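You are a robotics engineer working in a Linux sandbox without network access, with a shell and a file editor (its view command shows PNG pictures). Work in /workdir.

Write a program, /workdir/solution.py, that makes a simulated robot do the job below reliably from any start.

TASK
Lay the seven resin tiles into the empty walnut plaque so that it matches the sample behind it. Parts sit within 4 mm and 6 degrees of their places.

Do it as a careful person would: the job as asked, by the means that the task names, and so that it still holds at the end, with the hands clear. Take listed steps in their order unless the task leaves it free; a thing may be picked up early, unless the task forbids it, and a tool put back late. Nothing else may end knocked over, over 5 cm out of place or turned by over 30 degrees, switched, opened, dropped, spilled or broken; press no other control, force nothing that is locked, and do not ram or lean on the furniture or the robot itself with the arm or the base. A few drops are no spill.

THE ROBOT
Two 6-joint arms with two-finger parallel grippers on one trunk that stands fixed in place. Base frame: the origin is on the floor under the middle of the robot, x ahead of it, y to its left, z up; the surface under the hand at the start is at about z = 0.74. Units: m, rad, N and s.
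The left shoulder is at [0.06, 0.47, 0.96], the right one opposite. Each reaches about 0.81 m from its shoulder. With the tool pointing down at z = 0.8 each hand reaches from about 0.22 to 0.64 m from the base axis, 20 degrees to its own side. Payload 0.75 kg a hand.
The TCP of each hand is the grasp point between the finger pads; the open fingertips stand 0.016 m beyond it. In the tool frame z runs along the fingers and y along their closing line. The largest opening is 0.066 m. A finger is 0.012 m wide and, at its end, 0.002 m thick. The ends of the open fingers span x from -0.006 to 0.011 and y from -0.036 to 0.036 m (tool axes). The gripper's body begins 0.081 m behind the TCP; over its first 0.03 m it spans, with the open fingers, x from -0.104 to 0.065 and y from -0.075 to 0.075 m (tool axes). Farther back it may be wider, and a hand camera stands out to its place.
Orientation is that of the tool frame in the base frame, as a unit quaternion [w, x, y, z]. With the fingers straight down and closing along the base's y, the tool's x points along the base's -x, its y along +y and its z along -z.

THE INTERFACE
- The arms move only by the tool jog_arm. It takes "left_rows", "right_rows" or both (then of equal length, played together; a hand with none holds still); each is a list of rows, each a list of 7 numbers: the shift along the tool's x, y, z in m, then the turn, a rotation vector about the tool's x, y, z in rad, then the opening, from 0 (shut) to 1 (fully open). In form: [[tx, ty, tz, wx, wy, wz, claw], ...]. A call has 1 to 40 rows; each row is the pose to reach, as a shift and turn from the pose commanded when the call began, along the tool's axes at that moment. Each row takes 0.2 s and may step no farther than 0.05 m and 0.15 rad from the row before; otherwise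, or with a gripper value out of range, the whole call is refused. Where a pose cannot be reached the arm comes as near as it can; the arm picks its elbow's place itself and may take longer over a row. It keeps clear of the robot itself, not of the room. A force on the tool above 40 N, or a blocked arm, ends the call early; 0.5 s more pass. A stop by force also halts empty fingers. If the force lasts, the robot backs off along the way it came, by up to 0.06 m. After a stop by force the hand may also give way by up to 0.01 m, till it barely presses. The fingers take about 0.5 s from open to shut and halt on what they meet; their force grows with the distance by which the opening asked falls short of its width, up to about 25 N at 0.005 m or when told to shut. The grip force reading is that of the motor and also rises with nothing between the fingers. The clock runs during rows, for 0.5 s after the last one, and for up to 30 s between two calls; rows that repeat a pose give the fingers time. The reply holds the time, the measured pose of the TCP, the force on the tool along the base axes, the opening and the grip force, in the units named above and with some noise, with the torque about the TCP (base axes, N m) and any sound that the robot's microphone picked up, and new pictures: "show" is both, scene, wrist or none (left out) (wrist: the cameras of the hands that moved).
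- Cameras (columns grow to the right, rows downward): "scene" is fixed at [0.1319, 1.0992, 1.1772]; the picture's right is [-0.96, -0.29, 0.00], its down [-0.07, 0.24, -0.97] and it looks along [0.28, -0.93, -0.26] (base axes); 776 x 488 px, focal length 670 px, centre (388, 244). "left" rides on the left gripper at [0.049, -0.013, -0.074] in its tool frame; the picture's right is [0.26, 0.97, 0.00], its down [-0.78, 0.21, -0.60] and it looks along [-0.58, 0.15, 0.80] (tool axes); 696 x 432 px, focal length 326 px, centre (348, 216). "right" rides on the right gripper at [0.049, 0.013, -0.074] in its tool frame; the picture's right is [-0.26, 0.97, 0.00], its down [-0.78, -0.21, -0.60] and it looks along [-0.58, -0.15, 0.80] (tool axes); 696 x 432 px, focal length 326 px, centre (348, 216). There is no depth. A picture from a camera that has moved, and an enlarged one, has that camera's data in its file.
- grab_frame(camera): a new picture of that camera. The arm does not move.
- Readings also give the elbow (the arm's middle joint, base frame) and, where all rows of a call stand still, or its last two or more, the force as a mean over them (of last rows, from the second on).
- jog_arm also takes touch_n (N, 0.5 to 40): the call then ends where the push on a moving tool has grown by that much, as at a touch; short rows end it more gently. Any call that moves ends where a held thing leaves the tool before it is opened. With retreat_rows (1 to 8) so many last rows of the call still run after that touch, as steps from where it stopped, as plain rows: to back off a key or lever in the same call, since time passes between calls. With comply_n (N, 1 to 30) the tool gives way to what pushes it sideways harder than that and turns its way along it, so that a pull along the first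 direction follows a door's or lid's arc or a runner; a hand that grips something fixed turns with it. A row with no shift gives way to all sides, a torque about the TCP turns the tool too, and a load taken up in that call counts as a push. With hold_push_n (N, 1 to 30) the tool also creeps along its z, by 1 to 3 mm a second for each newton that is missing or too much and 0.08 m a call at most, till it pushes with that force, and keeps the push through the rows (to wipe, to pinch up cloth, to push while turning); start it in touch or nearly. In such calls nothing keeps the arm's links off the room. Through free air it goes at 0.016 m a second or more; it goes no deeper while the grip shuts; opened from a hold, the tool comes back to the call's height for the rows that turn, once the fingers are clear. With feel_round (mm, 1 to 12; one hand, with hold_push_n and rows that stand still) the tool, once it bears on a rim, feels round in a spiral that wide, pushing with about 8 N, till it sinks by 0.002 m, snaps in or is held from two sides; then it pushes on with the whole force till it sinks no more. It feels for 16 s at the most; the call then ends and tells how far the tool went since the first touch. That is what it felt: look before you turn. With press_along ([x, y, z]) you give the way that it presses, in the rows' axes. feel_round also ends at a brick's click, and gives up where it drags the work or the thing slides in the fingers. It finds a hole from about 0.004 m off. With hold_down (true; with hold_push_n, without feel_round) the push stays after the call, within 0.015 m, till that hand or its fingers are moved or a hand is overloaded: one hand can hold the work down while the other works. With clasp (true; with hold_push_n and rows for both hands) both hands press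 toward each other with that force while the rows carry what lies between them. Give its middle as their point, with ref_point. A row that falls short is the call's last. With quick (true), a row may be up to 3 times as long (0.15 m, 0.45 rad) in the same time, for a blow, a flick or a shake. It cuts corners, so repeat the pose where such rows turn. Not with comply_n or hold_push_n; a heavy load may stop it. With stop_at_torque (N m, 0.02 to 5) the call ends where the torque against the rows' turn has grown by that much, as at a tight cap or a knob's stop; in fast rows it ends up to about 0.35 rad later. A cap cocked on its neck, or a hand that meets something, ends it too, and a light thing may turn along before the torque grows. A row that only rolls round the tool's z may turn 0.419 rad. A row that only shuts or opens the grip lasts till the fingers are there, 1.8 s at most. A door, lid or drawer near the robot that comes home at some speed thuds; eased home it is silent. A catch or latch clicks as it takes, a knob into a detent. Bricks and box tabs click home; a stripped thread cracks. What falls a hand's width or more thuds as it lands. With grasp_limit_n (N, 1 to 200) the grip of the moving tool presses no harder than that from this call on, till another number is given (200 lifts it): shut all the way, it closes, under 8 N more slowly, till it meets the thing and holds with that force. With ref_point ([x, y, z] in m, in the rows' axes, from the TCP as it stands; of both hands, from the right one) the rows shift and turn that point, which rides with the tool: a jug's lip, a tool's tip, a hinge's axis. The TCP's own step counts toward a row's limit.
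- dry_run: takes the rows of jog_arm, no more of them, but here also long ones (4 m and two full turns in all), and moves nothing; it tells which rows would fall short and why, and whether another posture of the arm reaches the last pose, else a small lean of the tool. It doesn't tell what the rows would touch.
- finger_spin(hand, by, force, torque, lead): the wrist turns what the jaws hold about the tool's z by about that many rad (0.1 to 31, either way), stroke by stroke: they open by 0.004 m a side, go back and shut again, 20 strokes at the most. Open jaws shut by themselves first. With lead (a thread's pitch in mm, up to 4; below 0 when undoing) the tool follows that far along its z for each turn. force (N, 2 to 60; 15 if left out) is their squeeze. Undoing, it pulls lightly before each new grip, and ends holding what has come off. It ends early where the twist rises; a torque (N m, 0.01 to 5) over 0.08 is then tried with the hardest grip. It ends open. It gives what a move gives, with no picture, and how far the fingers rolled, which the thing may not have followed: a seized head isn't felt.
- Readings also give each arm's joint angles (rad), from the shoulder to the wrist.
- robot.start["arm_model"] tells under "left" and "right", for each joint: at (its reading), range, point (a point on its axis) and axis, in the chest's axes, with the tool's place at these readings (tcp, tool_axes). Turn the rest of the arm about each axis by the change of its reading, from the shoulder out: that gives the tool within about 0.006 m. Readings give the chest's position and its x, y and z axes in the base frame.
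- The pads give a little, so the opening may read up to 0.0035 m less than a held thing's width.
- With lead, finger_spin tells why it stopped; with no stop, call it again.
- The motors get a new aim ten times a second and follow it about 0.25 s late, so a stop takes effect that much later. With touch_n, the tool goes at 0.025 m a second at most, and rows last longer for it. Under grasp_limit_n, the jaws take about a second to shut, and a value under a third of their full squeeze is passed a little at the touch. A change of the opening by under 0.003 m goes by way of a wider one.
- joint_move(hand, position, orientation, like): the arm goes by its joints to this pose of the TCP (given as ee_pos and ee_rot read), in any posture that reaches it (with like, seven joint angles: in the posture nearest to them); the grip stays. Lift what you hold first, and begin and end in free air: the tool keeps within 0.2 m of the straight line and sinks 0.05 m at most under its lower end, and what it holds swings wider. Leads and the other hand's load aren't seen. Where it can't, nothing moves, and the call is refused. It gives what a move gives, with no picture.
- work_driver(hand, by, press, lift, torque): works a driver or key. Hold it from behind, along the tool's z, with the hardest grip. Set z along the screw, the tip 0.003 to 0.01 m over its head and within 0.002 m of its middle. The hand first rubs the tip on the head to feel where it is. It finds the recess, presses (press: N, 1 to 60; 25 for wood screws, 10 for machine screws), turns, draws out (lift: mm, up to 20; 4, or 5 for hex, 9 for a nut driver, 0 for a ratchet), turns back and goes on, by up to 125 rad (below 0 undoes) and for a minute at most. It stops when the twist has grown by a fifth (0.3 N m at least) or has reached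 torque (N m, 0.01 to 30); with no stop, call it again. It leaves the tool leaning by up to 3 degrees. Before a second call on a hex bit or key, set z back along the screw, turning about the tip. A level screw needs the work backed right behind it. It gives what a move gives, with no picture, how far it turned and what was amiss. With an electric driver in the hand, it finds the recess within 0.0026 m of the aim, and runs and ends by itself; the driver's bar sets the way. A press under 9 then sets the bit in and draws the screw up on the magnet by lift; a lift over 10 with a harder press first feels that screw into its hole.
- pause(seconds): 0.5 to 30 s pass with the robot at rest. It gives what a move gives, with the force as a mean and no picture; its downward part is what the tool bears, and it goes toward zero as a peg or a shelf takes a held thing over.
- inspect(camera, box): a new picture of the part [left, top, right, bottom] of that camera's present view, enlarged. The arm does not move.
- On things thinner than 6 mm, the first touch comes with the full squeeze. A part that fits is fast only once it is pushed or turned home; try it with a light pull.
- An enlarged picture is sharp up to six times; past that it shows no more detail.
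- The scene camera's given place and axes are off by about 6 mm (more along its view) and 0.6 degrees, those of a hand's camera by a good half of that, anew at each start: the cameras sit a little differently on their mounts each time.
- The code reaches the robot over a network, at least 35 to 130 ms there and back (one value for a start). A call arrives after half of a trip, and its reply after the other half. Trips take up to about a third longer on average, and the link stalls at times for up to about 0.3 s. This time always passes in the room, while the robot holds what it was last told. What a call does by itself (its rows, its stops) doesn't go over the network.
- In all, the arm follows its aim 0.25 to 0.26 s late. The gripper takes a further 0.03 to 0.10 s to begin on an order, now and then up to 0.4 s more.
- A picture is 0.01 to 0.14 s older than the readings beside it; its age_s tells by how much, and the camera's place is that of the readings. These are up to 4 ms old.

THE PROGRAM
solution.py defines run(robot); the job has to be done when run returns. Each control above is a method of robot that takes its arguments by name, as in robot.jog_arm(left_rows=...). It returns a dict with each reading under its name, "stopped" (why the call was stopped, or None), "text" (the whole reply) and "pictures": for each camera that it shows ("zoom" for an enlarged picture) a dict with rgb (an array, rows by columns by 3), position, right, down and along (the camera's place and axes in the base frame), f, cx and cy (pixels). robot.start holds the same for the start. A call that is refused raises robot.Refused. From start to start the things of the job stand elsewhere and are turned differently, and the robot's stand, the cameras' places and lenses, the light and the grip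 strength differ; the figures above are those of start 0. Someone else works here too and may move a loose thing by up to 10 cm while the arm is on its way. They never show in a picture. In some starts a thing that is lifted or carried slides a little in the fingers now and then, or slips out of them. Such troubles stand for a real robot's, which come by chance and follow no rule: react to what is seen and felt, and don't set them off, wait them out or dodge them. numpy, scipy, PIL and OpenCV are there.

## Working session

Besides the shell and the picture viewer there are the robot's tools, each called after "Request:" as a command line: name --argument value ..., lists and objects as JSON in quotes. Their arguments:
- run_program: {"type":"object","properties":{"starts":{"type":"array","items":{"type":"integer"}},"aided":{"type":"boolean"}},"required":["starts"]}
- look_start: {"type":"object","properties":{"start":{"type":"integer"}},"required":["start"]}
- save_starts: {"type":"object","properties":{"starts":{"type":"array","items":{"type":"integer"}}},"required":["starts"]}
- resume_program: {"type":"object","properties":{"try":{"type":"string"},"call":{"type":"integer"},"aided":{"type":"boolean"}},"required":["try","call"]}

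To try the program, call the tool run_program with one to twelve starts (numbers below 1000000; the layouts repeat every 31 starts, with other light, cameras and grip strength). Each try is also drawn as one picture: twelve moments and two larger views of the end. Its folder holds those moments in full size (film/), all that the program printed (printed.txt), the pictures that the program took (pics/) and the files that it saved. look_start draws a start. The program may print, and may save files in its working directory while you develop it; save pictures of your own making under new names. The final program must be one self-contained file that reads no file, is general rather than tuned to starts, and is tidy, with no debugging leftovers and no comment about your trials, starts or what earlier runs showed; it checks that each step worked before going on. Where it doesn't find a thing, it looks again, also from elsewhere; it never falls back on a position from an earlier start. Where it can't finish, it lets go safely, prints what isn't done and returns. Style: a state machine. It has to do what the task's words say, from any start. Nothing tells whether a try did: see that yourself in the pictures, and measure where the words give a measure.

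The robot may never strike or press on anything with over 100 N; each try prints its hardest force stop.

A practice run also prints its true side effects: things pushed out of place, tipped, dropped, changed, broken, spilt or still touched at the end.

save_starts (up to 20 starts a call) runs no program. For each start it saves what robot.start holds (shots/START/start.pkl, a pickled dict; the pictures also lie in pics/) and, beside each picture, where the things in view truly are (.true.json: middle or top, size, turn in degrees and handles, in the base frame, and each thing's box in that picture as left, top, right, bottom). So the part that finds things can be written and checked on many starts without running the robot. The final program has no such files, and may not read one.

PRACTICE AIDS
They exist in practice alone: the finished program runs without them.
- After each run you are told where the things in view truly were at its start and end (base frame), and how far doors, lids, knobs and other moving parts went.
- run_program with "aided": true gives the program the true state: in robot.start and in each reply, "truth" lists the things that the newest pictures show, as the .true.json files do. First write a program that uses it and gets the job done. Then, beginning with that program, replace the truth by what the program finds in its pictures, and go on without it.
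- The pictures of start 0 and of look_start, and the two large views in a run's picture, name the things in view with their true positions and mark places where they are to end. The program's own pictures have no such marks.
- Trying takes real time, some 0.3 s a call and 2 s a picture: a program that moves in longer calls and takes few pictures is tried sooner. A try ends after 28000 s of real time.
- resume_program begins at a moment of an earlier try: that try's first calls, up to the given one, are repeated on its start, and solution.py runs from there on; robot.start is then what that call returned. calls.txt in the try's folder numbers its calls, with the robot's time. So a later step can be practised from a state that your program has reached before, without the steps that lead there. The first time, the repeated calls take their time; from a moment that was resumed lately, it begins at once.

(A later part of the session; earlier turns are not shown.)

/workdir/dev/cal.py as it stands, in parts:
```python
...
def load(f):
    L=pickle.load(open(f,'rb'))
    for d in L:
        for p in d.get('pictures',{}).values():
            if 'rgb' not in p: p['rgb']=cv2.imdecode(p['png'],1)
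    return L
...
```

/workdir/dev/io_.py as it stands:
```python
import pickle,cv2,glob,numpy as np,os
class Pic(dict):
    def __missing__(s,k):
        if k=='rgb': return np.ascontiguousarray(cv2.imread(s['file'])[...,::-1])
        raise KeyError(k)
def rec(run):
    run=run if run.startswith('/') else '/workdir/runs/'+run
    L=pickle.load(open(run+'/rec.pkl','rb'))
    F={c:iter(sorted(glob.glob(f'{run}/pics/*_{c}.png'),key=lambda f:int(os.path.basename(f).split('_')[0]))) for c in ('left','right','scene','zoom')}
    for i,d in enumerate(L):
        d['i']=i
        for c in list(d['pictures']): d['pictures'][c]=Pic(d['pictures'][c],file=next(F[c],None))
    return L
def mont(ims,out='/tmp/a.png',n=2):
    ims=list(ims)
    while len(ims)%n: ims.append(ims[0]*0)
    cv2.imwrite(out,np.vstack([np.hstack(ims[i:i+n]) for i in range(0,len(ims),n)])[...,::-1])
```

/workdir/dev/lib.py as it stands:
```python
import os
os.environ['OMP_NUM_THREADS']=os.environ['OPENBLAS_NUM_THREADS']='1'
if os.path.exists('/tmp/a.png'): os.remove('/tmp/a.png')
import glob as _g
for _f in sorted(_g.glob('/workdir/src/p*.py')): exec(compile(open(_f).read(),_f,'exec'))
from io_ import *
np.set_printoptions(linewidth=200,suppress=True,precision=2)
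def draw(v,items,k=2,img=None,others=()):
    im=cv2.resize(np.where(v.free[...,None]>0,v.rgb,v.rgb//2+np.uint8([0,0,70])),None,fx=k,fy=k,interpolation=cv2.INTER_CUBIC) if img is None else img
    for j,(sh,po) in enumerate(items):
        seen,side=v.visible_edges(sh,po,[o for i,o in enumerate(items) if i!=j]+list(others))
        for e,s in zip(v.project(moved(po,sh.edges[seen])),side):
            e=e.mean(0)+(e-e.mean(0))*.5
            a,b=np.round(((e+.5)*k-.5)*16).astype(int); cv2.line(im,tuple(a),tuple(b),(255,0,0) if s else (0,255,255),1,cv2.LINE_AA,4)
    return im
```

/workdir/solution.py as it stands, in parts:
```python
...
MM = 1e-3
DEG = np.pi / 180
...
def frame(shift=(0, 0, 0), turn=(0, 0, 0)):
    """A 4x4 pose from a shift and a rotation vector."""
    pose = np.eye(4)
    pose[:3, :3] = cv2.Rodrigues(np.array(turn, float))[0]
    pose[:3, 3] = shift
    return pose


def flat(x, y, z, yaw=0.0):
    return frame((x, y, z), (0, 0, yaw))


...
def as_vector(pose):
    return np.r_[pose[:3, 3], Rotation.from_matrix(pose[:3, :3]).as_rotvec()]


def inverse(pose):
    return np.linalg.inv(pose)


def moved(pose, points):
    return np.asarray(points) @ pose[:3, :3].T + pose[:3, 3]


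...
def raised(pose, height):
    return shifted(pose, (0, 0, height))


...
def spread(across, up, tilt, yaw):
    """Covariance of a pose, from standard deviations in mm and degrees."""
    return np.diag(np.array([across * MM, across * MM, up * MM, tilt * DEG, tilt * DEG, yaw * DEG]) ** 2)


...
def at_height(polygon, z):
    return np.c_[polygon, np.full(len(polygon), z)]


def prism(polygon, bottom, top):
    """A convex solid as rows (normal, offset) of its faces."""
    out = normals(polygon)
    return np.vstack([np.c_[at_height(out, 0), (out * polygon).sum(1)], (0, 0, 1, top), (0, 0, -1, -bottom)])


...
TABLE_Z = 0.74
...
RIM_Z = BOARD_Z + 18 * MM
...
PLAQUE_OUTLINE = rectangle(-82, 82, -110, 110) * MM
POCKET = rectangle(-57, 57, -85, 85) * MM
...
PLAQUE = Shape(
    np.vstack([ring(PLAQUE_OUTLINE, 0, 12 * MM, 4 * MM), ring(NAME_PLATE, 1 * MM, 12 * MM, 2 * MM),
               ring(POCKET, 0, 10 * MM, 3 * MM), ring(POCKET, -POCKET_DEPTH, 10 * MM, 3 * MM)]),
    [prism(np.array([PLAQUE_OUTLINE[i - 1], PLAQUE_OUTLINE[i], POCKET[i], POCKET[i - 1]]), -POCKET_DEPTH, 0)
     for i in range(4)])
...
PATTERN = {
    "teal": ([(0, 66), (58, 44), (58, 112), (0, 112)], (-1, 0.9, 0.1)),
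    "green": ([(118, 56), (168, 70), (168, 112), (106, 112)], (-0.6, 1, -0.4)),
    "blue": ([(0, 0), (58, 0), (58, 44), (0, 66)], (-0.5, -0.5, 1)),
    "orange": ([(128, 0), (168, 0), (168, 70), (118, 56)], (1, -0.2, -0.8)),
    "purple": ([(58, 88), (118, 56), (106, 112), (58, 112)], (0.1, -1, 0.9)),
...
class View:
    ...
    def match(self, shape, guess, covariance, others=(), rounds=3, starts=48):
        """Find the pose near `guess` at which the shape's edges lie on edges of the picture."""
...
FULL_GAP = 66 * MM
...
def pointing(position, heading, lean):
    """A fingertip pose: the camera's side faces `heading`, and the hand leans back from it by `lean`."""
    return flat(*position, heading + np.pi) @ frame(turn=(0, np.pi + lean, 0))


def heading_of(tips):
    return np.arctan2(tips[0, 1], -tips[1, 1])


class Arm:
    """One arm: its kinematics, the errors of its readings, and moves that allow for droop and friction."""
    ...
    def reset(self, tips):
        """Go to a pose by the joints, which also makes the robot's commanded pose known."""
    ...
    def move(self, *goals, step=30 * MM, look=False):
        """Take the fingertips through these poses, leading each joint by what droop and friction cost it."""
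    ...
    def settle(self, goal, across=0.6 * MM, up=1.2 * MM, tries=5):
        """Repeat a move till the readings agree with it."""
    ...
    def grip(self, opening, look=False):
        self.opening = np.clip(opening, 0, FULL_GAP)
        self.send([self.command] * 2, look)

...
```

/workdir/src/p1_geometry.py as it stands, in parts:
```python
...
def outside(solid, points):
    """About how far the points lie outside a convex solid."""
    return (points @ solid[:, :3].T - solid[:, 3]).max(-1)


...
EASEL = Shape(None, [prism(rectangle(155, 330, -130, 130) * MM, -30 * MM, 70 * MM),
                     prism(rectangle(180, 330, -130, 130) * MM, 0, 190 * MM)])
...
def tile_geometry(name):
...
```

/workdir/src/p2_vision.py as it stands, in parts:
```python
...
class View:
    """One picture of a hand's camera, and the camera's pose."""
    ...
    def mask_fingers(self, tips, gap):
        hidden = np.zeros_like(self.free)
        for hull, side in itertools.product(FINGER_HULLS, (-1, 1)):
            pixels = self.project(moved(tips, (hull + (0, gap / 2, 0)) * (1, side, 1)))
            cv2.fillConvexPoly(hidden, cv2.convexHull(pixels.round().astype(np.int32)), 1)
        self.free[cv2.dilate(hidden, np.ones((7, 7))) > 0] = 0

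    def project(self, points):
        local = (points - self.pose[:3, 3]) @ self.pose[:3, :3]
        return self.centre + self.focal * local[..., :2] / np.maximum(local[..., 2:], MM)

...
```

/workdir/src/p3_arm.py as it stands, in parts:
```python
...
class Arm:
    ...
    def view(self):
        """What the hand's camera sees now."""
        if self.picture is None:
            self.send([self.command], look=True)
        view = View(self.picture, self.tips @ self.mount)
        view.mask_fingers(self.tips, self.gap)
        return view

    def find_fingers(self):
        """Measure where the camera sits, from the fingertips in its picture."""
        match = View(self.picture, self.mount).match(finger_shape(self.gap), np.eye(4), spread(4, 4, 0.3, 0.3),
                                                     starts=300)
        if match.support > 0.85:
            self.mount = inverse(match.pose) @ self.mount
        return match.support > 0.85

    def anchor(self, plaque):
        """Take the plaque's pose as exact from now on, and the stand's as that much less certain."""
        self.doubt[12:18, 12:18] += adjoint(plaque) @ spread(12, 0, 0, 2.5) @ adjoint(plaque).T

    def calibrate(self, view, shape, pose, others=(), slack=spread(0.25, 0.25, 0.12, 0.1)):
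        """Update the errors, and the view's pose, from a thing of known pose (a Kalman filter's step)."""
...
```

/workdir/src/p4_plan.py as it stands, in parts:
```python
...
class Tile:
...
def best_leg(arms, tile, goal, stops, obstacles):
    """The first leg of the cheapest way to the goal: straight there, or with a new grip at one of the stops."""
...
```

```bash
cd /workdir && cat > dev/job1.py <<'E'


TRAVEL_Z = RIM_Z + 50 * MM


def park_pose(arm):
    return pointing((0.3, 0.42 * arm.sign, 0.96), np.pi, 25 * DEG)


def backed_off(tips, distance):
    return tips @ frame((0, 0, -distance))


def travel(arm, goal, look=False):
    above = [raised(pose, max(TRAVEL_Z - pose[2, 3], 0)) for pose in (arm.tips, goal)]
    arm.move(*above, goal, look=look)


def V(p):
    v = as_vector(p)
    return np.r_[v[:3] * 1e3, v[3:] / DEG]


def truth_pose(name, foot):
    for d in _REC.log[::-1]:
        for t in d.get('truth', []):
            if t['name'].startswith(name):
                return flat(*t['centre'][:2], t['foot_top_z'][0], (t['yaw'] + 90) * DEG) @ flat(*-(foot.max(0) + foot.min(0)) / 2, 0)


def room(tile, poses, plaque, laid):
    corners = at_height(tile.foot, 0)
    gaps = [-outside(prism(POCKET, -1, 1), moved(inverse(plaque) @ poses, corners)).max(-1)]
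    for other in laid:
        apart = []
        for a, b, rel in ((tile, other, inverse(other.pose) @ poses), (other, tile, inverse(poses) @ other.pose)):
            sides = b.shape.solids[0][:-2]
            apart.append((moved(rel, at_height(a.foot, 0)) @ sides[:, :3].T - sides[:, 3]).min(-2).max(-1))
        gaps.append(np.max(apart, 0))
    return np.min(gaps, 0)


def run(robot):
    np.set_printoptions(precision=1, suppress=True, linewidth=200)
    arms = [Arm(robot, s) for s in ('left', 'right')]
    tiles = [Tile(k) for k in PATTERN]
    PL = truth_pose('empty walnut', PLAQUE_OUTLINE); PL[2, 3] = RIM_Z; PL[:3, :3] = np.eye(3)
    for a in arms: a.reset(park_pose(a))
    for a in arms:
        a.view(); print('# fingers', a.find_fingers()); a.anchor(PL)
        for g in (pointing((.4, PL[1, 3] + a.sign * .24, .955), np.pi, 10 * DEG), pointing((.37, PL[1, 3] * .5 + a.sign * .05, .955), np.pi, 10 * DEG),
                  pointing((.5, a.sign * .05, .9), -a.sign * 75 * DEG, 30 * DEG), pointing((.47, a.sign * .03, .88), 0, 30 * DEG)):
            a.move(g, look=True); print('# cal', a.calibrate(a.view(), PLAQUE, PL))
        a.move(park_pose(a))
    active = None
    laid = []
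    for t in tiles:
        for leg_no in range(3):
            for u in tiles:
                if u not in laid: u.pose = truth_pose(u.name, u.foot)
            stops = [flat(.34, y, TABLE_Z, a * DEG) for y in (-.1, 0, .1) for a in range(0, 360, 15)]
            others = [(u.shape, u.pose) for u in tiles if u is not t]
            L = best_leg(arms, t, PL @ t.place, stops, [(PLAQUE, PL), (EASEL, PL)] + others)
            a = L.arm
            print(f'## {t.name} {a.side} final {L.final} h{heading_of(L.grip.pose)/DEG:.0f} l{np.arcsin(L.grip.pose[2,0])/DEG:.0f} w{L.grip.width*1e3:.1f} call {len(_REC.log)}')
            if active not in (None, a): travel(active, park_pose(active))
            active = a
            a.opening = FULL_GAP
            travel(a, backed_off(t.pose @ L.grip.pose, 35 * MM), look=True)
            v = a.view(); c = a.calibrate(v, PLAQUE, PL, others + [(t.shape, t.pose)])
            m = v.match(t.shape, t.pose, spread(3, 1, .3, 4), others)
            print('# hover', c, m.pieces, round(m.support, 2), V(inverse(truth_pose(t.name, t.foot)) @ m.pose))
            t.pose = m.pose; G = t.pose @ L.grip.pose
            a.opening = min(L.grip.width + 13 * MM, FULL_GAP)
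            a.move(backed_off(G, 14 * MM), step=10 * MM); print('# pre', V(inverse(backed_off(G, 14 * MM)) @ a.tips))
            a.move(G, step=6 * MM); print('# at ', (a.tips - G)[:3, 3] * 1e3)
            ok = a.settle(G, MM, 1.2 * MM, 3); print('# set', ok, (a.tips - G)[:3, 3] * 1e3, V(inverse(G) @ a.tips)[3:])
            a.grip(0, look=True); print('# gap', round(a.gap * 1e3, 1), (a.tips - G)[:3, 3] * 1e3, 'tile moved', V(inverse(t.pose) @ truth_pose(t.name, t.foot)))
            held = inverse(a.tips) @ t.pose
            a.move(raised(G, 25 * MM), step=10 * MM, look=True)
            def hold(tag):
                nonlocal held
                v = a.view(); m = v.match(t.shape, a.tips @ held, spread(2, 1.5, 3, 5))
                print('#', tag, len(_REC.log) - 1, 'gap', round(a.gap * 1e3, 1), m.pieces, round(m.support, 2), 'change', V(inverse(a.tips @ held) @ m.pose), 'err', V(inverse(truth_pose(t.name, t.foot)) @ m.pose))
                _REC.log[-1]['dbg'] = (tag, t.name, a.side, v.pose, a.tips, a.gap, m.pose)
                held = inverse(a.tips) @ m.pose
            hold('lift')
            goal = entry = L.target
            if L.final:
                offs = at_height(np.array(list(itertools.product(np.arange(-7, 7.1, .5) * MM, repeat=2))), 0)
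                poses = np.array([goal @ frame(o) for o in offs]); r = room(t, poses, PL, laid)
                i = np.argmax(np.minimum(r, 4 * MM) - .1 * np.linalg.norm(offs, axis=1)); entry = poses[i]
                print('# entry', offs[i] * 1e3, 'room', round(r[i] * 1e3, 1))
                goal = goal @ flat(*2.5 * MM * np.clip(t.place[:2, 3] / .028, -1, 1), 0)
            travel(a, raised(entry, 30 * MM) @ inverse(held), look=True)
            print('# cal', a.calibrate(a.view(), PLAQUE, PL, others + [(t.shape, a.tips @ held)])); hold('high')
            if L.final:
                a.move(raised(entry, 13 * MM) @ inverse(held), step=8 * MM, look=True)
                print('# cal', a.calibrate(a.view(), PLAQUE, PL, others + [(t.shape, a.tips @ held)])); hold('low')
                print('# rel', V(inverse(entry) @ a.tips @ held))
                ok = a.settle(raised(entry, 10 * MM) @ inverse(held), .8 * MM, 1.5 * MM)
                print('# rel', ok, V(inverse(entry) @ a.tips @ held))
                a.move(raised(entry, 2 * MM) @ inverse(held), step=3 * MM, free=False); print('# rel', V(inverse(entry) @ a.tips @ held))
                a.move(raised(goal, 1 * MM) @ inverse(held), step=2 * MM, free=False); print('# slid', V(inverse(L.target) @ a.tips @ held))
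            a.move(raised(goal, -1 * MM) @ inverse(held), step=6 * MM, free=False, look=True); print('# down', V(inverse(L.target) @ a.tips @ held)); hold('down')
            t.pose = a.tips @ held
            a.grip(L.grip.width + 8 * MM); print('# open', V(inverse(L.target) @ a.tips @ held))
            a.move(backed_off(a.tips, 18 * MM), step=5 * MM)
            a.opening = FULL_GAP
            a.move(backed_off(a.tips, 25 * MM), look=True)
            v = a.view(); c = a.calibrate(v, PLAQUE, PL, others + [(t.shape, t.pose)])
            m = v.match(t.shape, t.pose, spread(2, 1, 2, 3), others + [(PLAQUE, PL)]); t.pose = m.pose
            _REC.log[-1]['dbg'] = ('after', t.name, a.side, v.pose, v.pose @ inverse(a.mount), a.gap, m.pose)
            print('# after', c, m.pieces, round(m.support, 2), V(inverse(L.target) @ m.pose), 'true', V(inverse(L.target) @ truth_pose(t.name, t.foot)))
            if L.final:
                laid.append(t); break
E
python - <<'E'
import pickle
L=pickle.load(open('/workdir/runs/008_start5/rec.pkl','rb'))
print(L[0]['truth'][:3])
E
cat src/p[1-4]*.py dev/job1.py dev/rec.py > solution.py
```

```text
[{'name': 'green inlay tile', 'centre': [0.458, 0.189, 0.758], 'size': [0.061, 0.055, 0.018], 'yaw': -60.0, 'tilt': 0, 'foot_top_z': [0.749, 0.767]}, {'name': 'pink inlay tile', 'centre': [0.486, 0.289, 0.758], 'size': [0.069, 0.055, 0.018], 'yaw': -165.0, 'tilt': 0, 'foot_top_z': [0.749, 0.767]}, {'name': 'orange inlay tile', 'centre': [0.572, 0.164, 0.758], 'size': [0.049, 0.069, 0.018], 'yaw': 10.0, 'tilt': 0, 'foot_top_z': [0.749, 0.767]}]
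```

Request:
run_program --starts '[0]' --aided true

```text
start 0: the program ran to its end; ended at 489 s after 217 calls; force stops 0; side effects: none; picture: runs/011_start0/film.png
truly, at the start (base frame, m): green inlay tile middle [0.458, 0.189, 0.758], turned -60.0 degrees; pink inlay tile middle [0.486, 0.289, 0.758], turned -165.0 degrees; orange inlay tile middle [0.57, 0.193, 0.758], turned -25.0 degrees; white inlay tile middle [0.598, 0.283, 0.758], turned -50.0 degrees; teal inlay tile middle [0.468, -0.205, 0.758], turned -170.0 degrees; purple inlay tile middle [0.516, -0.368, 0.758], turned -16.0 degrees; blue inlay tile middle [0.587, -0.219, 0.758], turned -55.0 degrees; empty walnut plaque middle [0.532, -0.01, 0.758], turned -90.0 degrees; inlay work board middle [0.672, -0.01, 0.748], turned -90.0 degrees
truly, at the end (base frame, m): green inlay tile middle [0.561, -0.064, 0.771], turned -90.0 degrees; pink inlay tile middle [0.505, -0.021, 0.771], turned -90.0 degrees; orange inlay tile middle [0.511, -0.07, 0.771], turned -90.0 degrees; white inlay tile middle [0.537, -0.015, 0.771], turned -90.0 degrees; teal inlay tile middle [0.555, 0.044, 0.771], turned -90.0 degrees; purple inlay tile middle [0.565, -0.014, 0.776], turned -90.0 degrees; blue inlay tile middle [0.509, 0.045, 0.771], turned -90.0 degrees; empty walnut plaque middle [0.532, -0.01, 0.758], turned -90.0 degrees; inlay work board middle [0.672, -0.01, 0.748], turned -90.0 degrees; finished sample middle [0.772, -0.01, 0.846], turned -90.0 degrees
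```

```bash
cd /workdir && cat runs/011_start0/out.txt | tr -s ' ' | cut -c3-170
```

```text
fingers True
cal False
cal True
cal True
cal True
fingers True
cal False
cal True
cal True
cal True
 blue right final True h69 l30 w43.9 call 27
hover False 51 0.81 [ 8.9 -1.5 4.1 0.1 0. -0.2]
pre [ 0.8 -0.7 0.3 0.3 0.2 -0.1]
at [ 0.4 -0.1 0.7]
set True [ 0.4 -0.1 0.7] [-0.2 0.1 0.1]
gap 43.7 [0.2 0.1 0.8] tile moved [-8.9 1.4 -4.1 -0.1 -0. 0.2]
lift 32 gap 43.7 35 0.9 change [-0.5 -0.6 0.9 0.8 1.2 -0.7] err [ 8.5 -1.9 5.1 0.9 1.8 -0.8]
entry [ 2.5 -2.5 0. ] room 4.0
cal True
high 34 gap 43.7 34 0.92 change [ 0. -0.1 0.3 0.1 -0.6 0.1] err [ 1.5 0. 3. -0.3 -1.3 -0.3]
cal True
low 35 gap 43.7 34 0.86 change [-0.1 -0. 0. -0.1 -0.1 -0. ] err [ 0.9 -0. 2. -0.5 -0.5 0.2]
rel [-1.5 0.5 13. -0.5 -0.5 0.2]
rel False [ 1. -0.5 9.4 -0. -0.2 -0.2]
rel [ 1.8 0.7 3.5 0.1 -0.1 -0.2]
slid [ 2.4 -0.4 3.1 0.1 -0.3 -0.4]
down [ 2.1 1. 3. 0.3 -0.5 -0.4]
down 43 gap 43.7 35 0.9 change [-0.2 -0. 0.4 -0. 1.2 -0.2] err [ 0.9 -0.1 1.3 0.3 0.7 -0.6]
open [ 2.6 1.4 3.5 0.4 0.5 -0.6]
after True 51 0.76 [ 0.5 0.5 3.1 -0.2 -0. -0.3] true [0.1 1. 2. 0. 0. 0. ]
 orange left final False h-170 l12 w31.8 call 47
hover False 42 0.8 [ 0.1 -5.5 3.4 0.1 -0. 0.6]
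pre [-0.4 1.2 -0.2 -0.6 -0.1 0.1]
at [0.9 0.9 0.1]
set False [0.4 0.2 0.1] [-0. -0.1 -0.3]
gap 32.0 [1.2 0.3 0.5] tile moved [-0. 5.5 -3.4 -0.1 0. -0.6]
lift 57 gap 32.0 21 0.87 change [ 0.6 -0.6 1.4 -3.3 3.4 0.9] err [-0.2 -6.5 4.5 -2.6 3.6 1.1]
cal False
high 59 gap 32.0 23 0.91 change [ 0.1 -0.3 0.3 0.3 0.2 -0.7] err [5.5 0.7 6.8 0.1 0.1 0.2]
down [ 2. -2.2 3.7 -0.5 0. 0. ]
down 60 gap 31.4 17 0.96 change [-0.8 -0.2 -0.7 1.4 0.8 0.8] err [6. 0.4 2.9 0.9 0.8 0.8]
open [ 1.1 -1.9 0.1 1. 0.9 0.8]
after True 36 0.88 [-3.1 -1.1 0.5 0.3 0.8 1.7] true [-5.1 -1.5 0. 0. 0. 1. ]
 orange right final True h10 l6 w31.8 call 64
hover False 40 0.89 [-2.3 -3.8 2. 0. -0.1 0.2]
pre [-1.1 0.3 4.1 -0.1 -0.2 -0.1]
at [0.9 2.5 2.6]
set True [-0.7 -0.6 0.1] [-0. -0.1 -0.1]
gap 31.1 [-0.6 -0.7 0.3] tile moved [ 2.3 3.8 -2. -0. 0.1 -0.2]
lift 74 gap 31.1 30 0.87 change [ 0.2 -0.2 1.1 -0.3 0.7 -0.1] err [-1.9 -3.4 3.4 0.2 -0.2 -0.1]
entry [2.5 2.5 0. ] room 4.0
cal False
high 75 gap 31.1 30 0.84 change [-0.1 -0. 0.1 0.4 1.4 -0.1] err [ 0.8 2.1 3. 0. 1.8 -0.2]
cal True
low 76 gap 31.1 30 0.85 change [ 0. 0. -0. -0.1 -0.7 -0.2] err [ 1.4 0.7 3.6 -0. -0.6 -0.1]
rel [-1. -0.7 11.6 -0. -0.6 -0.1]
rel True [ 0.1 -0.6 9.8 0.1 -0.1 -0.1]
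rel [ 2.1 0.8 4.9 0.1 -0.3 0. ]
slid [ 0.4 -0. 5.5 0.5 -0.5 -0.1]
down [ 0.3 0.3 4.4 0.5 -0.4 0. ]
down 81 gap 31.1 23 0.8 change [-0.7 0.1 -0.4 -0.1 -0.5 0.1] err [ 0.5 1.4 2. 0.4 -0.9 -0.9]
open [-0.6 -0.6 3.9 0.2 -0.8 0.1]
after True 43 0.81 [-0.1 -0.4 3.6 0.2 0.6 0.6] true [-0.9 -1. 2. 0. 0. 1. ]
 teal right final False h-180 l-0 w43.4 call 85
hover False 58 0.77 [2.9 2.9 1.4 0. 0. 0.2]
pre [ 0. 3.1 1. 0.1 -0.1 -0.2]
at [2.5 0.7 2.1]
set True [-0.9 -0.3 -1.1] [0.3 0.1 0.1]
gap 43.0 [-0.4 0.6 -1.2] tile moved [-4. -3.7 -1.4 -0. -0. -0.2]
lift 93 gap 43.0 38 0.86 change [-0.2 -0.8 0.5 -0.4 0.4 -0.4] err [3.7 3.2 1.7 0. 0.4 0. ]
cal False
high 94 gap 43.0 38 0.87 change [-0.1 0.1 -0.1 -0. 1. -0.2] err [ 8.2 -1.3 2. 0.4 1.1 -0.3]
down [ 0.1 0.3 1.8 -0.3 0.2 0. ]
down 95 gap 43.0 38 0.87 change [-1.2 0.1 1. -0.4 -0.8 -0. ] err [ 7.6 -1. 2.8 -0.6 -0.6 0. ]
open [-0.6 -1.9 3. -1.2 -0.7 0. ]
after False 59 0.82 [-1.5 -0.9 1.5 -0.1 2.8 0. ] true [-9.4 0.7 0. 0. 0. 0. ]
 teal left final True h0 l36 w43.4 call 99
hover False 56 0.81 [ 0. 2.5 -1.9 0. 0.1 0.7]
pre [ 0.4 -0.1 -0.9 -0.2 -0.1 -0.1]
at [ 0.2 0.2 -0.1]
set True [ 0.2 0.2 -0.1] [0.1 0. 0.1]
gap 43.0 [ 0.9 0. -0.1] tile moved [ 1.4 -2.5 1.9 -0. -0.1 -0.7]
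lift 107 gap 43.0 27 0.82 change [ 0.5 0.4 -0.6 -0.1 -0.4 -0.4] err [-1. 2.7 -2.7 -0.4 -0.4 0.3]
entry [-0.5 -5.5 0. ] room 2.0
cal True
high 108 gap 43.0 27 0.88 change [-0.3 0.2 0.8 -0.2 0.1 0.1] err [0.2 0.5 0.7 0.2 0.7 0.2]
cal True
low 109 gap 43.0 27 0.93 change [-0. 0. 0.1 -0.1 0.1 -0.1] err [ 0.3 0.7 0.4 -0.7 0.2 -0. ]
rel [ 0.7 -1.8 17.4 -0.7 0.2 -0. ]
rel True [ 0.6 -0.2 11.2 0. -0.1 0.2]
rel [ 0.7 0.2 2.6 0.1 -0.1 -0.1]
slid [-0.1 -3.2 2.2 -0.2 -0.3 -0.8]
down [ 0.4 -2.7 2.3 -0.4 -0.3 -0.4]
down 116 gap 43.0 27 0.9 change [ 0.1 -0. -0.1 0.2 -0. 0. ] err [ 0.6 0.2 0.1 -0.2 -0.3 -0.4]
open [ 1.2 -1.4 2.2 -0.1 -0.3 -0.3]
after True 56 0.79 [ 1.6 -5.2 2. -0.6 2.2 -0.2] true [ 0.9 -5. 2. 0. 0. 0. ]
 green left final False h12 l-0 w43.2 call 120
hover True 46 0.82 [-0.8 0.5 -0.4 0. -0.1 0.3]
pre [ 0.3 0.1 1. 0. -0.1 0.2]
at [ 0.3 0.2 -0.2]
set True [ 0.3 0.2 -0.2] [ 0.1 -0. -0.1]
gap 42.9 [ 0.3 0.3 -0.5] tile moved [ 0.8 -0.6 0.4 -0. 0.1 -0.3]
lift 124 gap 42.9 33 0.84 change [-0.7 -0.2 0.2 -0.9 -0.1 0.2] err [-1.1 0.2 -0.6 -0.6 0.1 0.5]
cal False
high 125 gap 42.9 36 0.84 change [ 0.9 0.2 1.2 0.1 1.1 -0. ] err [ 0.2 0.3 1.7 -0.3 0.9 0.8]
down [ 0.8 -1.5 1.5 -0. -0.2 0.1]
down 126 gap 42.9 33 0.84 change [-0.7 -0.1 -0.8 0.1 -1.1 -0. ] err [-0.4 0.6 0.7 0.1 -1.3 0.1]
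open [-0.2 -0.5 -1.4 0.4 -1.2 0.1]
after False 49 0.82 [ 0.3 -2.4 0.4 0.4 -1.3 -0. ] true [ 0.5 -2.2 0. 0. 0. 0. ]
 green right final True h12 l18 w43.2 call 130
hover False 44 0.79 [-1.4 -6.3 0.9 -0. 0. -0.4]
pre [ 0.3 1.2 0.3 -0. -0.1 0.1]
at [ 0.2 0. -0.7]
set True [ 0.2 0. -0.7] [-0.1 -0.2 0.1]
gap 42.6 [ 1.6 0.5 -0.6] tile moved [ 2.1 5.1 -0.9 0. -0. 0.4]
lift 138 gap 42.6 24 0.9 change [ 1.2 0.1 0.6 0.3 -0.8 -0. ] err [-1.2 -5.1 2. 0.3 -0.7 -0.3]
entry [-0.5 5.5 0. ] room 2.0
cal True
high 139 gap 42.6 24 0.9 change [ 0. -0.3 -0.1 -0.3 -0.3 0.4] err [ 1.5 0.9 0.7 -0.6 -0.2 0.6]
cal True
low 140 gap 42.6 24 0.87 change [ 0.1 -0. 0. -0.3 -0.4 0. ] err [ 1.3 0.6 0.4 -0.1 -0.2 -0.1]
rel [-0.2 1.2 12.4 -0.1 -0.2 -0.1]
rel True [-0.2 -0.1 10.9 0.2 0.4 -0.1]
rel [-0.8 -1.4 3. 0.1 0.3 -0.2]
slid [ 1.6 0.2 2.9 -0. -0.2 0.2]
down [ 2. 0.3 2.5 0. -0.4 0.4]
down 145 gap 42.7 24 0.93 change [-0.2 0.2 -0.2 -0.9 0.2 0. ] err [ 0.9 0.4 0.3 -0.9 -0.2 0.4]
open [ 2.5 1.9 4. -0.7 -0.4 0.5]
after True 44 0.82 [ 1.3 0.2 2. 0. -0.5 0.3] true [0.9 0.1 2. 0. 0. 0. ]
 pink left final True h-62 l30 w34.7 call 149
hover False 46 0.76 [-0. -0.3 0.2 0. -0.1 0.4]
pre [-0.8 -1.9 0.3 0.1 -0.4 -0. ]
at [1. 0.6 0.5]
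set False [ 1.1 -1.5 0.5] [ 0.4 0. -0. ]
gap 34.3 [ 1.1 -1.5 0.4] tile moved [ 2.2 0.6 -0.2 -0. 0.1 0.6]
lift 159 gap 34.3 30 0.79 change [ 0.9 0.9 -0.5 0.1 -0.1 1.2] err [-0.6 0.6 0.1 0.1 0.1 0.3]
entry [0. 0. 0.] room 1.0
cal True
high 161 gap 34.3 30 0.86 change [ 0. 0.4 0.3 -2.1 -0.1 -0.1] err [ 0.3 1.3 0.9 -1.7 0.1 -0.4]
cal True
low 162 gap 34.3 30 0.87 change [-0.1 -0.1 0.1 -0.4 0.6 0.1] err [-0.3 1. 1.5 -0.6 0.7 0.2]
rel [-0.1 0.9 15.5 -0.6 0.7 0.2]
rel False [-0.6 0.2 9.2 0.1 0.1 -0.1]
rel [ 1.3 -0.1 3.5 -0.1 -0.3 0.1]
slid [ 0.5 -0.4 3. -0.2 -0.2 0.3]
down [ 0.8 -0.5 3. -0.3 -0.3 0.2]
down 170 gap 34.3 31 0.9 change [ 0. -0.1 -0.6 1.5 -1.5 0.4] err [-0.3 1.5 0.4 1.2 -1.9 0.5]
open [-0.8 -2.1 0.6 1.2 -1.9 0.4]
after True 46 0.93 [ 1. -1.1 2.2 -0.1 -0.7 0.3] true [ 1.1 -2. 2. 0. 0. 0. ]
 purple right final True h62 l30 w26.4 call 174
hover False 36 0.79 [ 2.4 -1.6 -0.3 0. -0. 0.4]
pre [-0.6 0.1 -2.6 -0.1 0. 0. ]
at [0.5 0.5 0.7]
set True [0.5 0.5 0.7] [-0.1 0.1 0.2]
gap 26.0 [0.6 0.9 0.5] tile moved [-1.5 1.9 0.3 -0. 0. -0.4]
lift 180 gap 26.0 24 0.85 change [ 0.4 -0.8 1.4 2. -0.9 -0.4] err [ 1.6 -3.1 1.8 2.4 -0.7 -0.6]
entry [-3. -3. 0.] room -1.4
cal True
high 182 gap 26.0 24 0.85 change [ 0.1 -0.1 0.1 -0.8 1. 0. ] err [ 0.6 -0.2 0.3 -0.8 0.8 -0.3]
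cal False
low 183 gap 26.0 20 0.8 change [ 0.2 0.1 -0.2 -1.2 -0.3 0.4] err [ 1.1 0. 0. -1.1 -0.2 0.2]
rel [-0.2 -0.1 12. -1.1 -0.2 0.2]
rel False [ 0.3 0.2 10.9 0.1 -0.3 0.2]
rel [ 2.2 1.5 8.4 0.5 -0.6 -0.2]
slid [ 4.3 2.3 8.1 0.6 -0.6 -0.1]
down [ 5.9 2.3 8. 0.8 -0.7 -0. ]
down 191 gap 26.0 20 0.76 change [-0.1 -0. -0. -0.5 0.5 0.2] err [ 1. 0.4 0.9 0.3 -0.2 0.2]
open [4.7 2. 7.6 0.2 0. 0.4]
after True 43 0.58 [ 3. 3. 6.4 3. -2.5 -0.8] true [ 1.8 2.8 2. 0. 0. -1. ]
 white left final True h118 l-30 w32.2 call 195
hover False 44 0.89 [-0.3 0.3 0.2 0. 0.1 0.4]
pre [ 0.4 -1.1 -1.1 0.3 0.2 -0.5]
at [1.2 1. 0.2]
set True [ 0.4 -0.1 0.4] [-0. 0. 0.5]
gap 32.0 [-0. -1.5 0.6] tile moved [-1. -1.8 -0.2 -0. -0.1 -0.4]
lift 203 gap 32.0 31 0.78 change [-1.7 0.3 1.2 2.6 1.1 -0.9] err [-1. 1.6 1.2 2.6 1.2 0.1]
entry [ 0.5 -3.5 0. ] room -0.7
cal True
high 205 gap 32.0 31 0.83 change [ 0.1 -0.3 -0.2 -1.2 -0.3 0.3] err [-0.5 0.4 3. -0.9 0.3 -0.1]
cal True
low 206 gap 32.0 31 0.77 change [ 0.2 -0.5 -0.2 -1. -0.2 -0.1] err [ 0. -0.3 1.5 -1.1 -0. -0.4]
rel [-0.5 -0. 10.5 -1.1 -0. -0.4]
rel False [ 0.8 0.6 10.1 -0. -0. -0. ]
rel [ 1.7 1.2 5.9 -0. -0.1 0.1]
slid [ 1.6 -0.9 5.9 -0.6 -0.3 0.1]
down [ 3.4 -1.5 5.7 -0.5 -0.5 0.3]
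down 214 gap 32.0 30 0.62 change [ 0.2 -1.3 0.4 -4. -0.7 -1.4] err [ 0.4 -0.5 4.1 -4.5 -1.2 -0.1]
open [ 1.9 -3.2 3.2 -4.2 -1. -1.3]
after True 26 0.77 [ 4.2 -0.9 6. -6.5 -0. 0.4] true [ 5. -1.3 2. 0. 0. 0. ]
```

View /workdir/runs/011_start0/film.png

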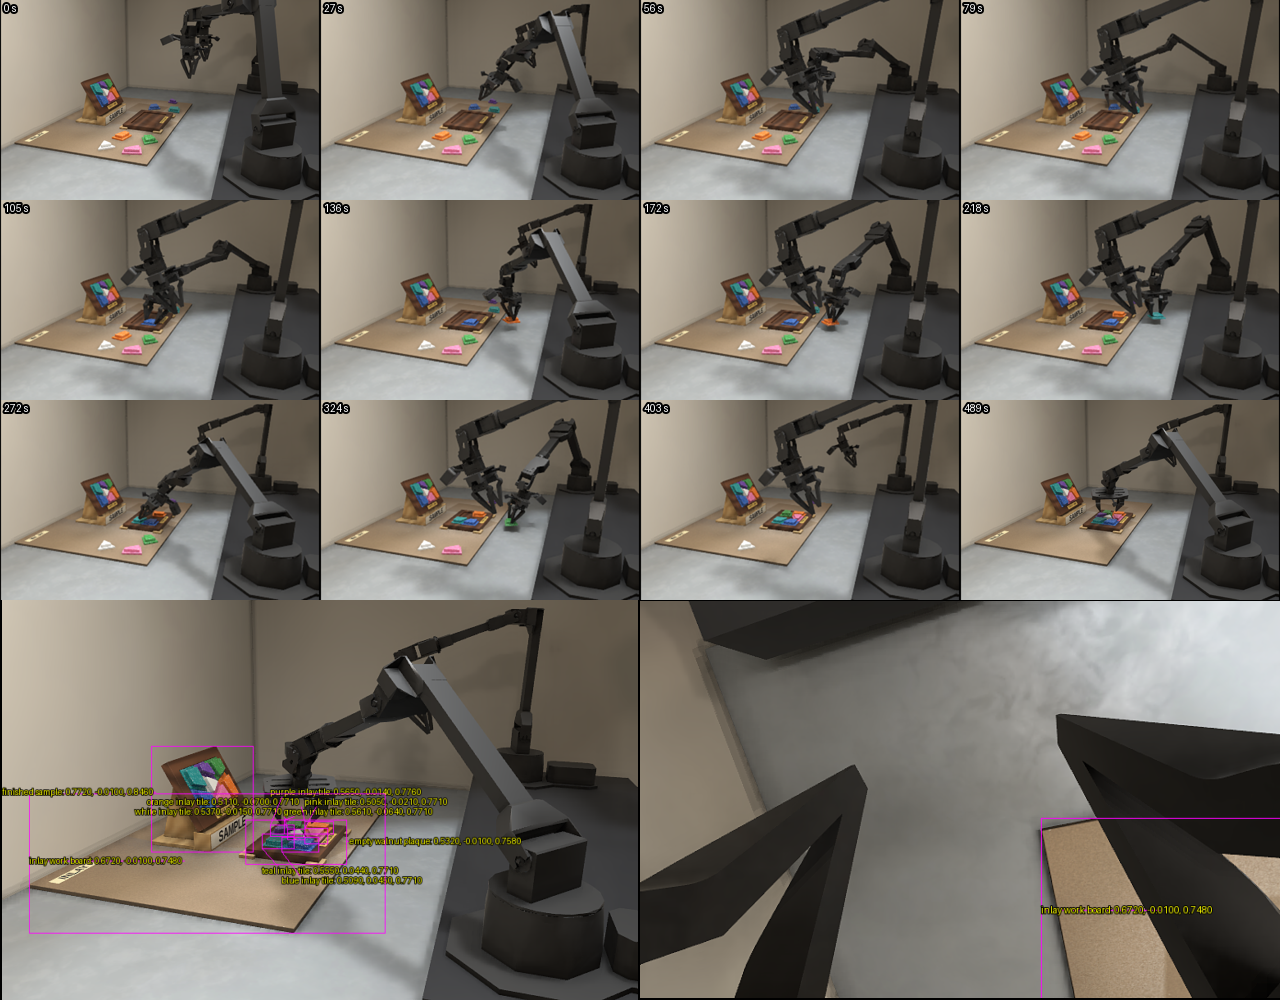

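```bash
cd /workdir/dev && cat > u4.py <<'E'
from lib import *
import sys
L=rec(sys.argv[1]);ims=[]
print([t for t in L[0]['truth'] if 'plaque' in t['name']])
c=[t for t in L[0]['truth'] if 'plaque' in t['name']][0]['centre'];PL=flat(*c[:2],RIM_Z)
for i in map(int,sys.argv[2:]):
    d=L[i];tag,k,sd,cam,tips,gap,pose=d['dbg']
    v=View(d['pictures'][sd],cam);v.mask_fingers(tips,gap)
    ims.append(draw(v,[(tile_geometry(k)[3],pose),(PLAQUE,PL)],1))
mont(ims)
E
python u4.py 011_start0 35 76 109 119 183 206; grep -n "" ../runs/011_start0/calls.txt | sed -n 115,121p | cut -c1-200
```

```text
[{'name': 'empty walnut plaque', 'centre': [0.532, -0.01, 0.758], 'size': [0.22, 0.164, 0.019], 'yaw': -90.0, 'tilt': 0, 'foot_top_z': [0.749, 0.768]}]
115:115 267.1 s jog_arm
116:116 268.9 s jog_arm
117:117 270.1 s jog_arm
118:118 272.3 s jog_arm
119:119 274.9 s jog_arm
120:120 279.4 s jog_arm
121:121 281.2 s jog_arm
```

View /tmp/a.png

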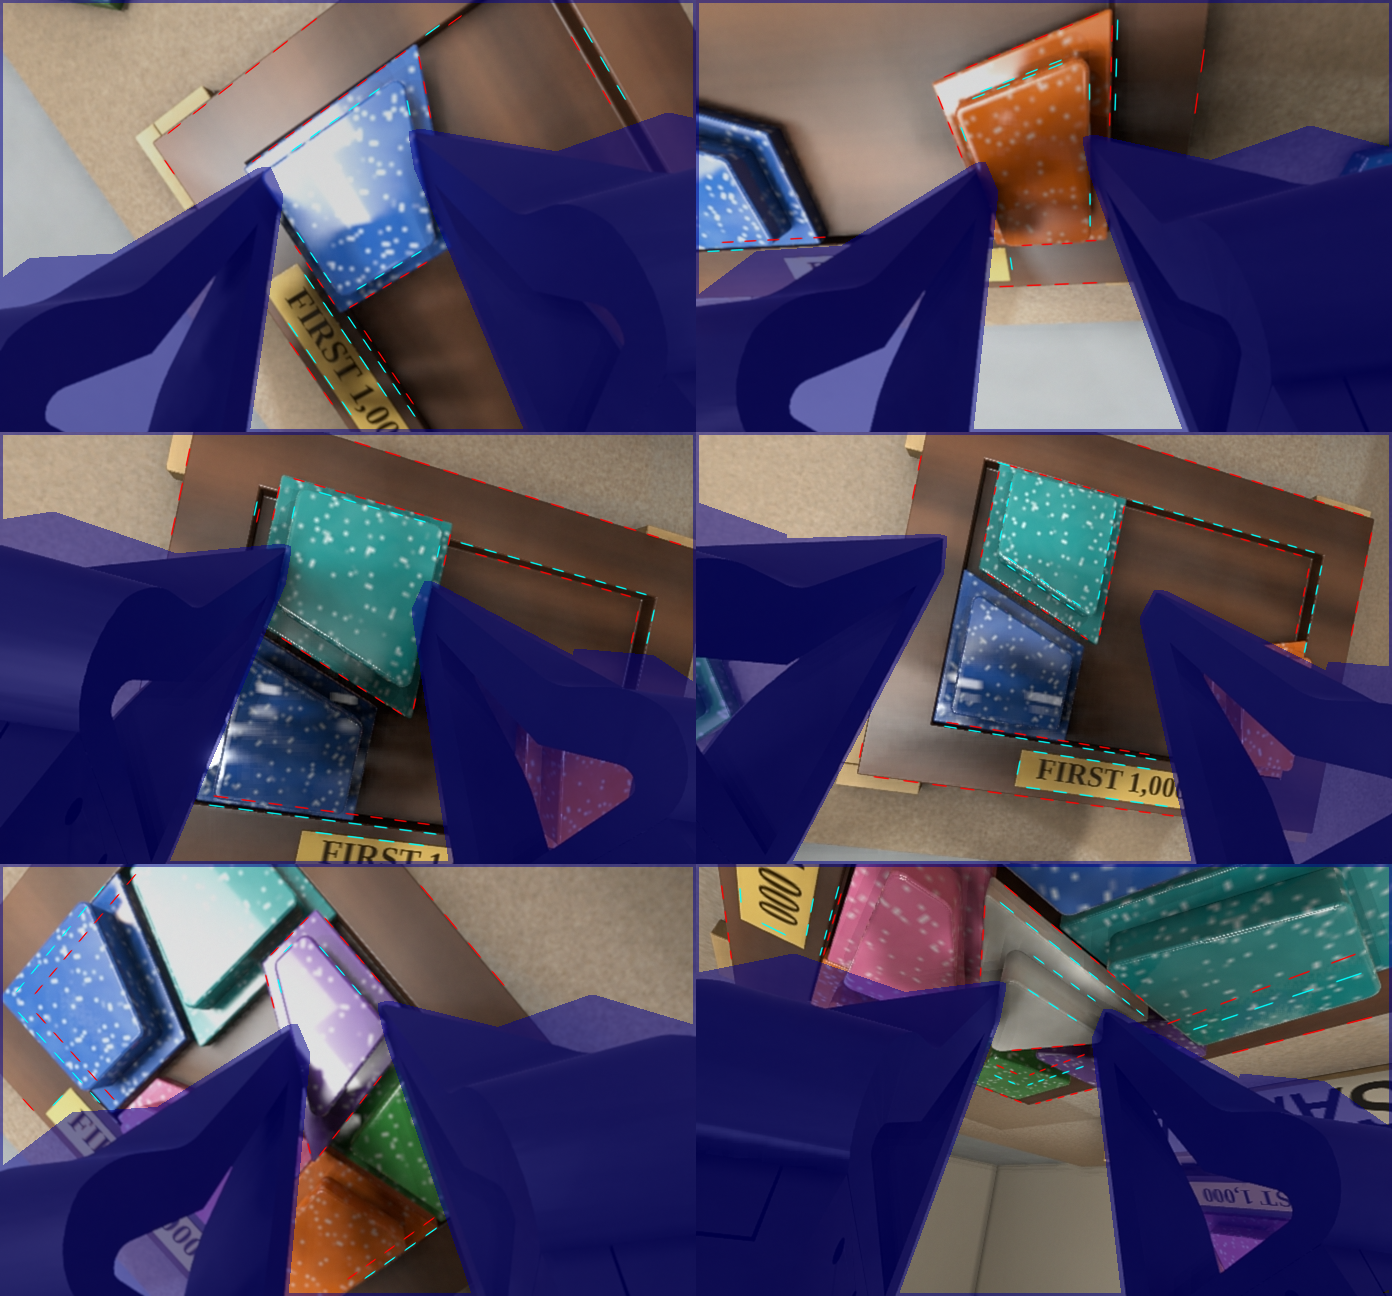

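```bash
cd /workdir/dev && cat > u5.py <<'E'
from lib import *
L=rec('011_start0');ims=[];PL=flat(.532,-.01,RIM_Z)
for i,c in ((109,(.057,-.085)),(109,(.057,.085)),(119,(-.057,.085)),(35,(.057,.05)),(76,(.0,-.085)),(46,(-.057,.085))):
    d=L[i];tag,k,sd,cam,tips,gap,pose=d['dbg']
    v=View(d['pictures'][sd],cam)
    p=v.project(moved(PL,np.array([*c,0.])))
    im=cv2.resize((255*(v.rgb/255)**.6).astype(np.uint8),None,fx=5,fy=5,interpolation=cv2.INTER_CUBIC)
    im=draw(v,[(PLAQUE,PL)],5,im,[(tile_geometry(k)[3],pose)])
    ims.append(cv2.getRectSubPix(im,(500,450),(float(p[0]*5),float(p[1]*5))))
mont(ims,n=3)
E
python u5.py
```

```text
(no output)
```

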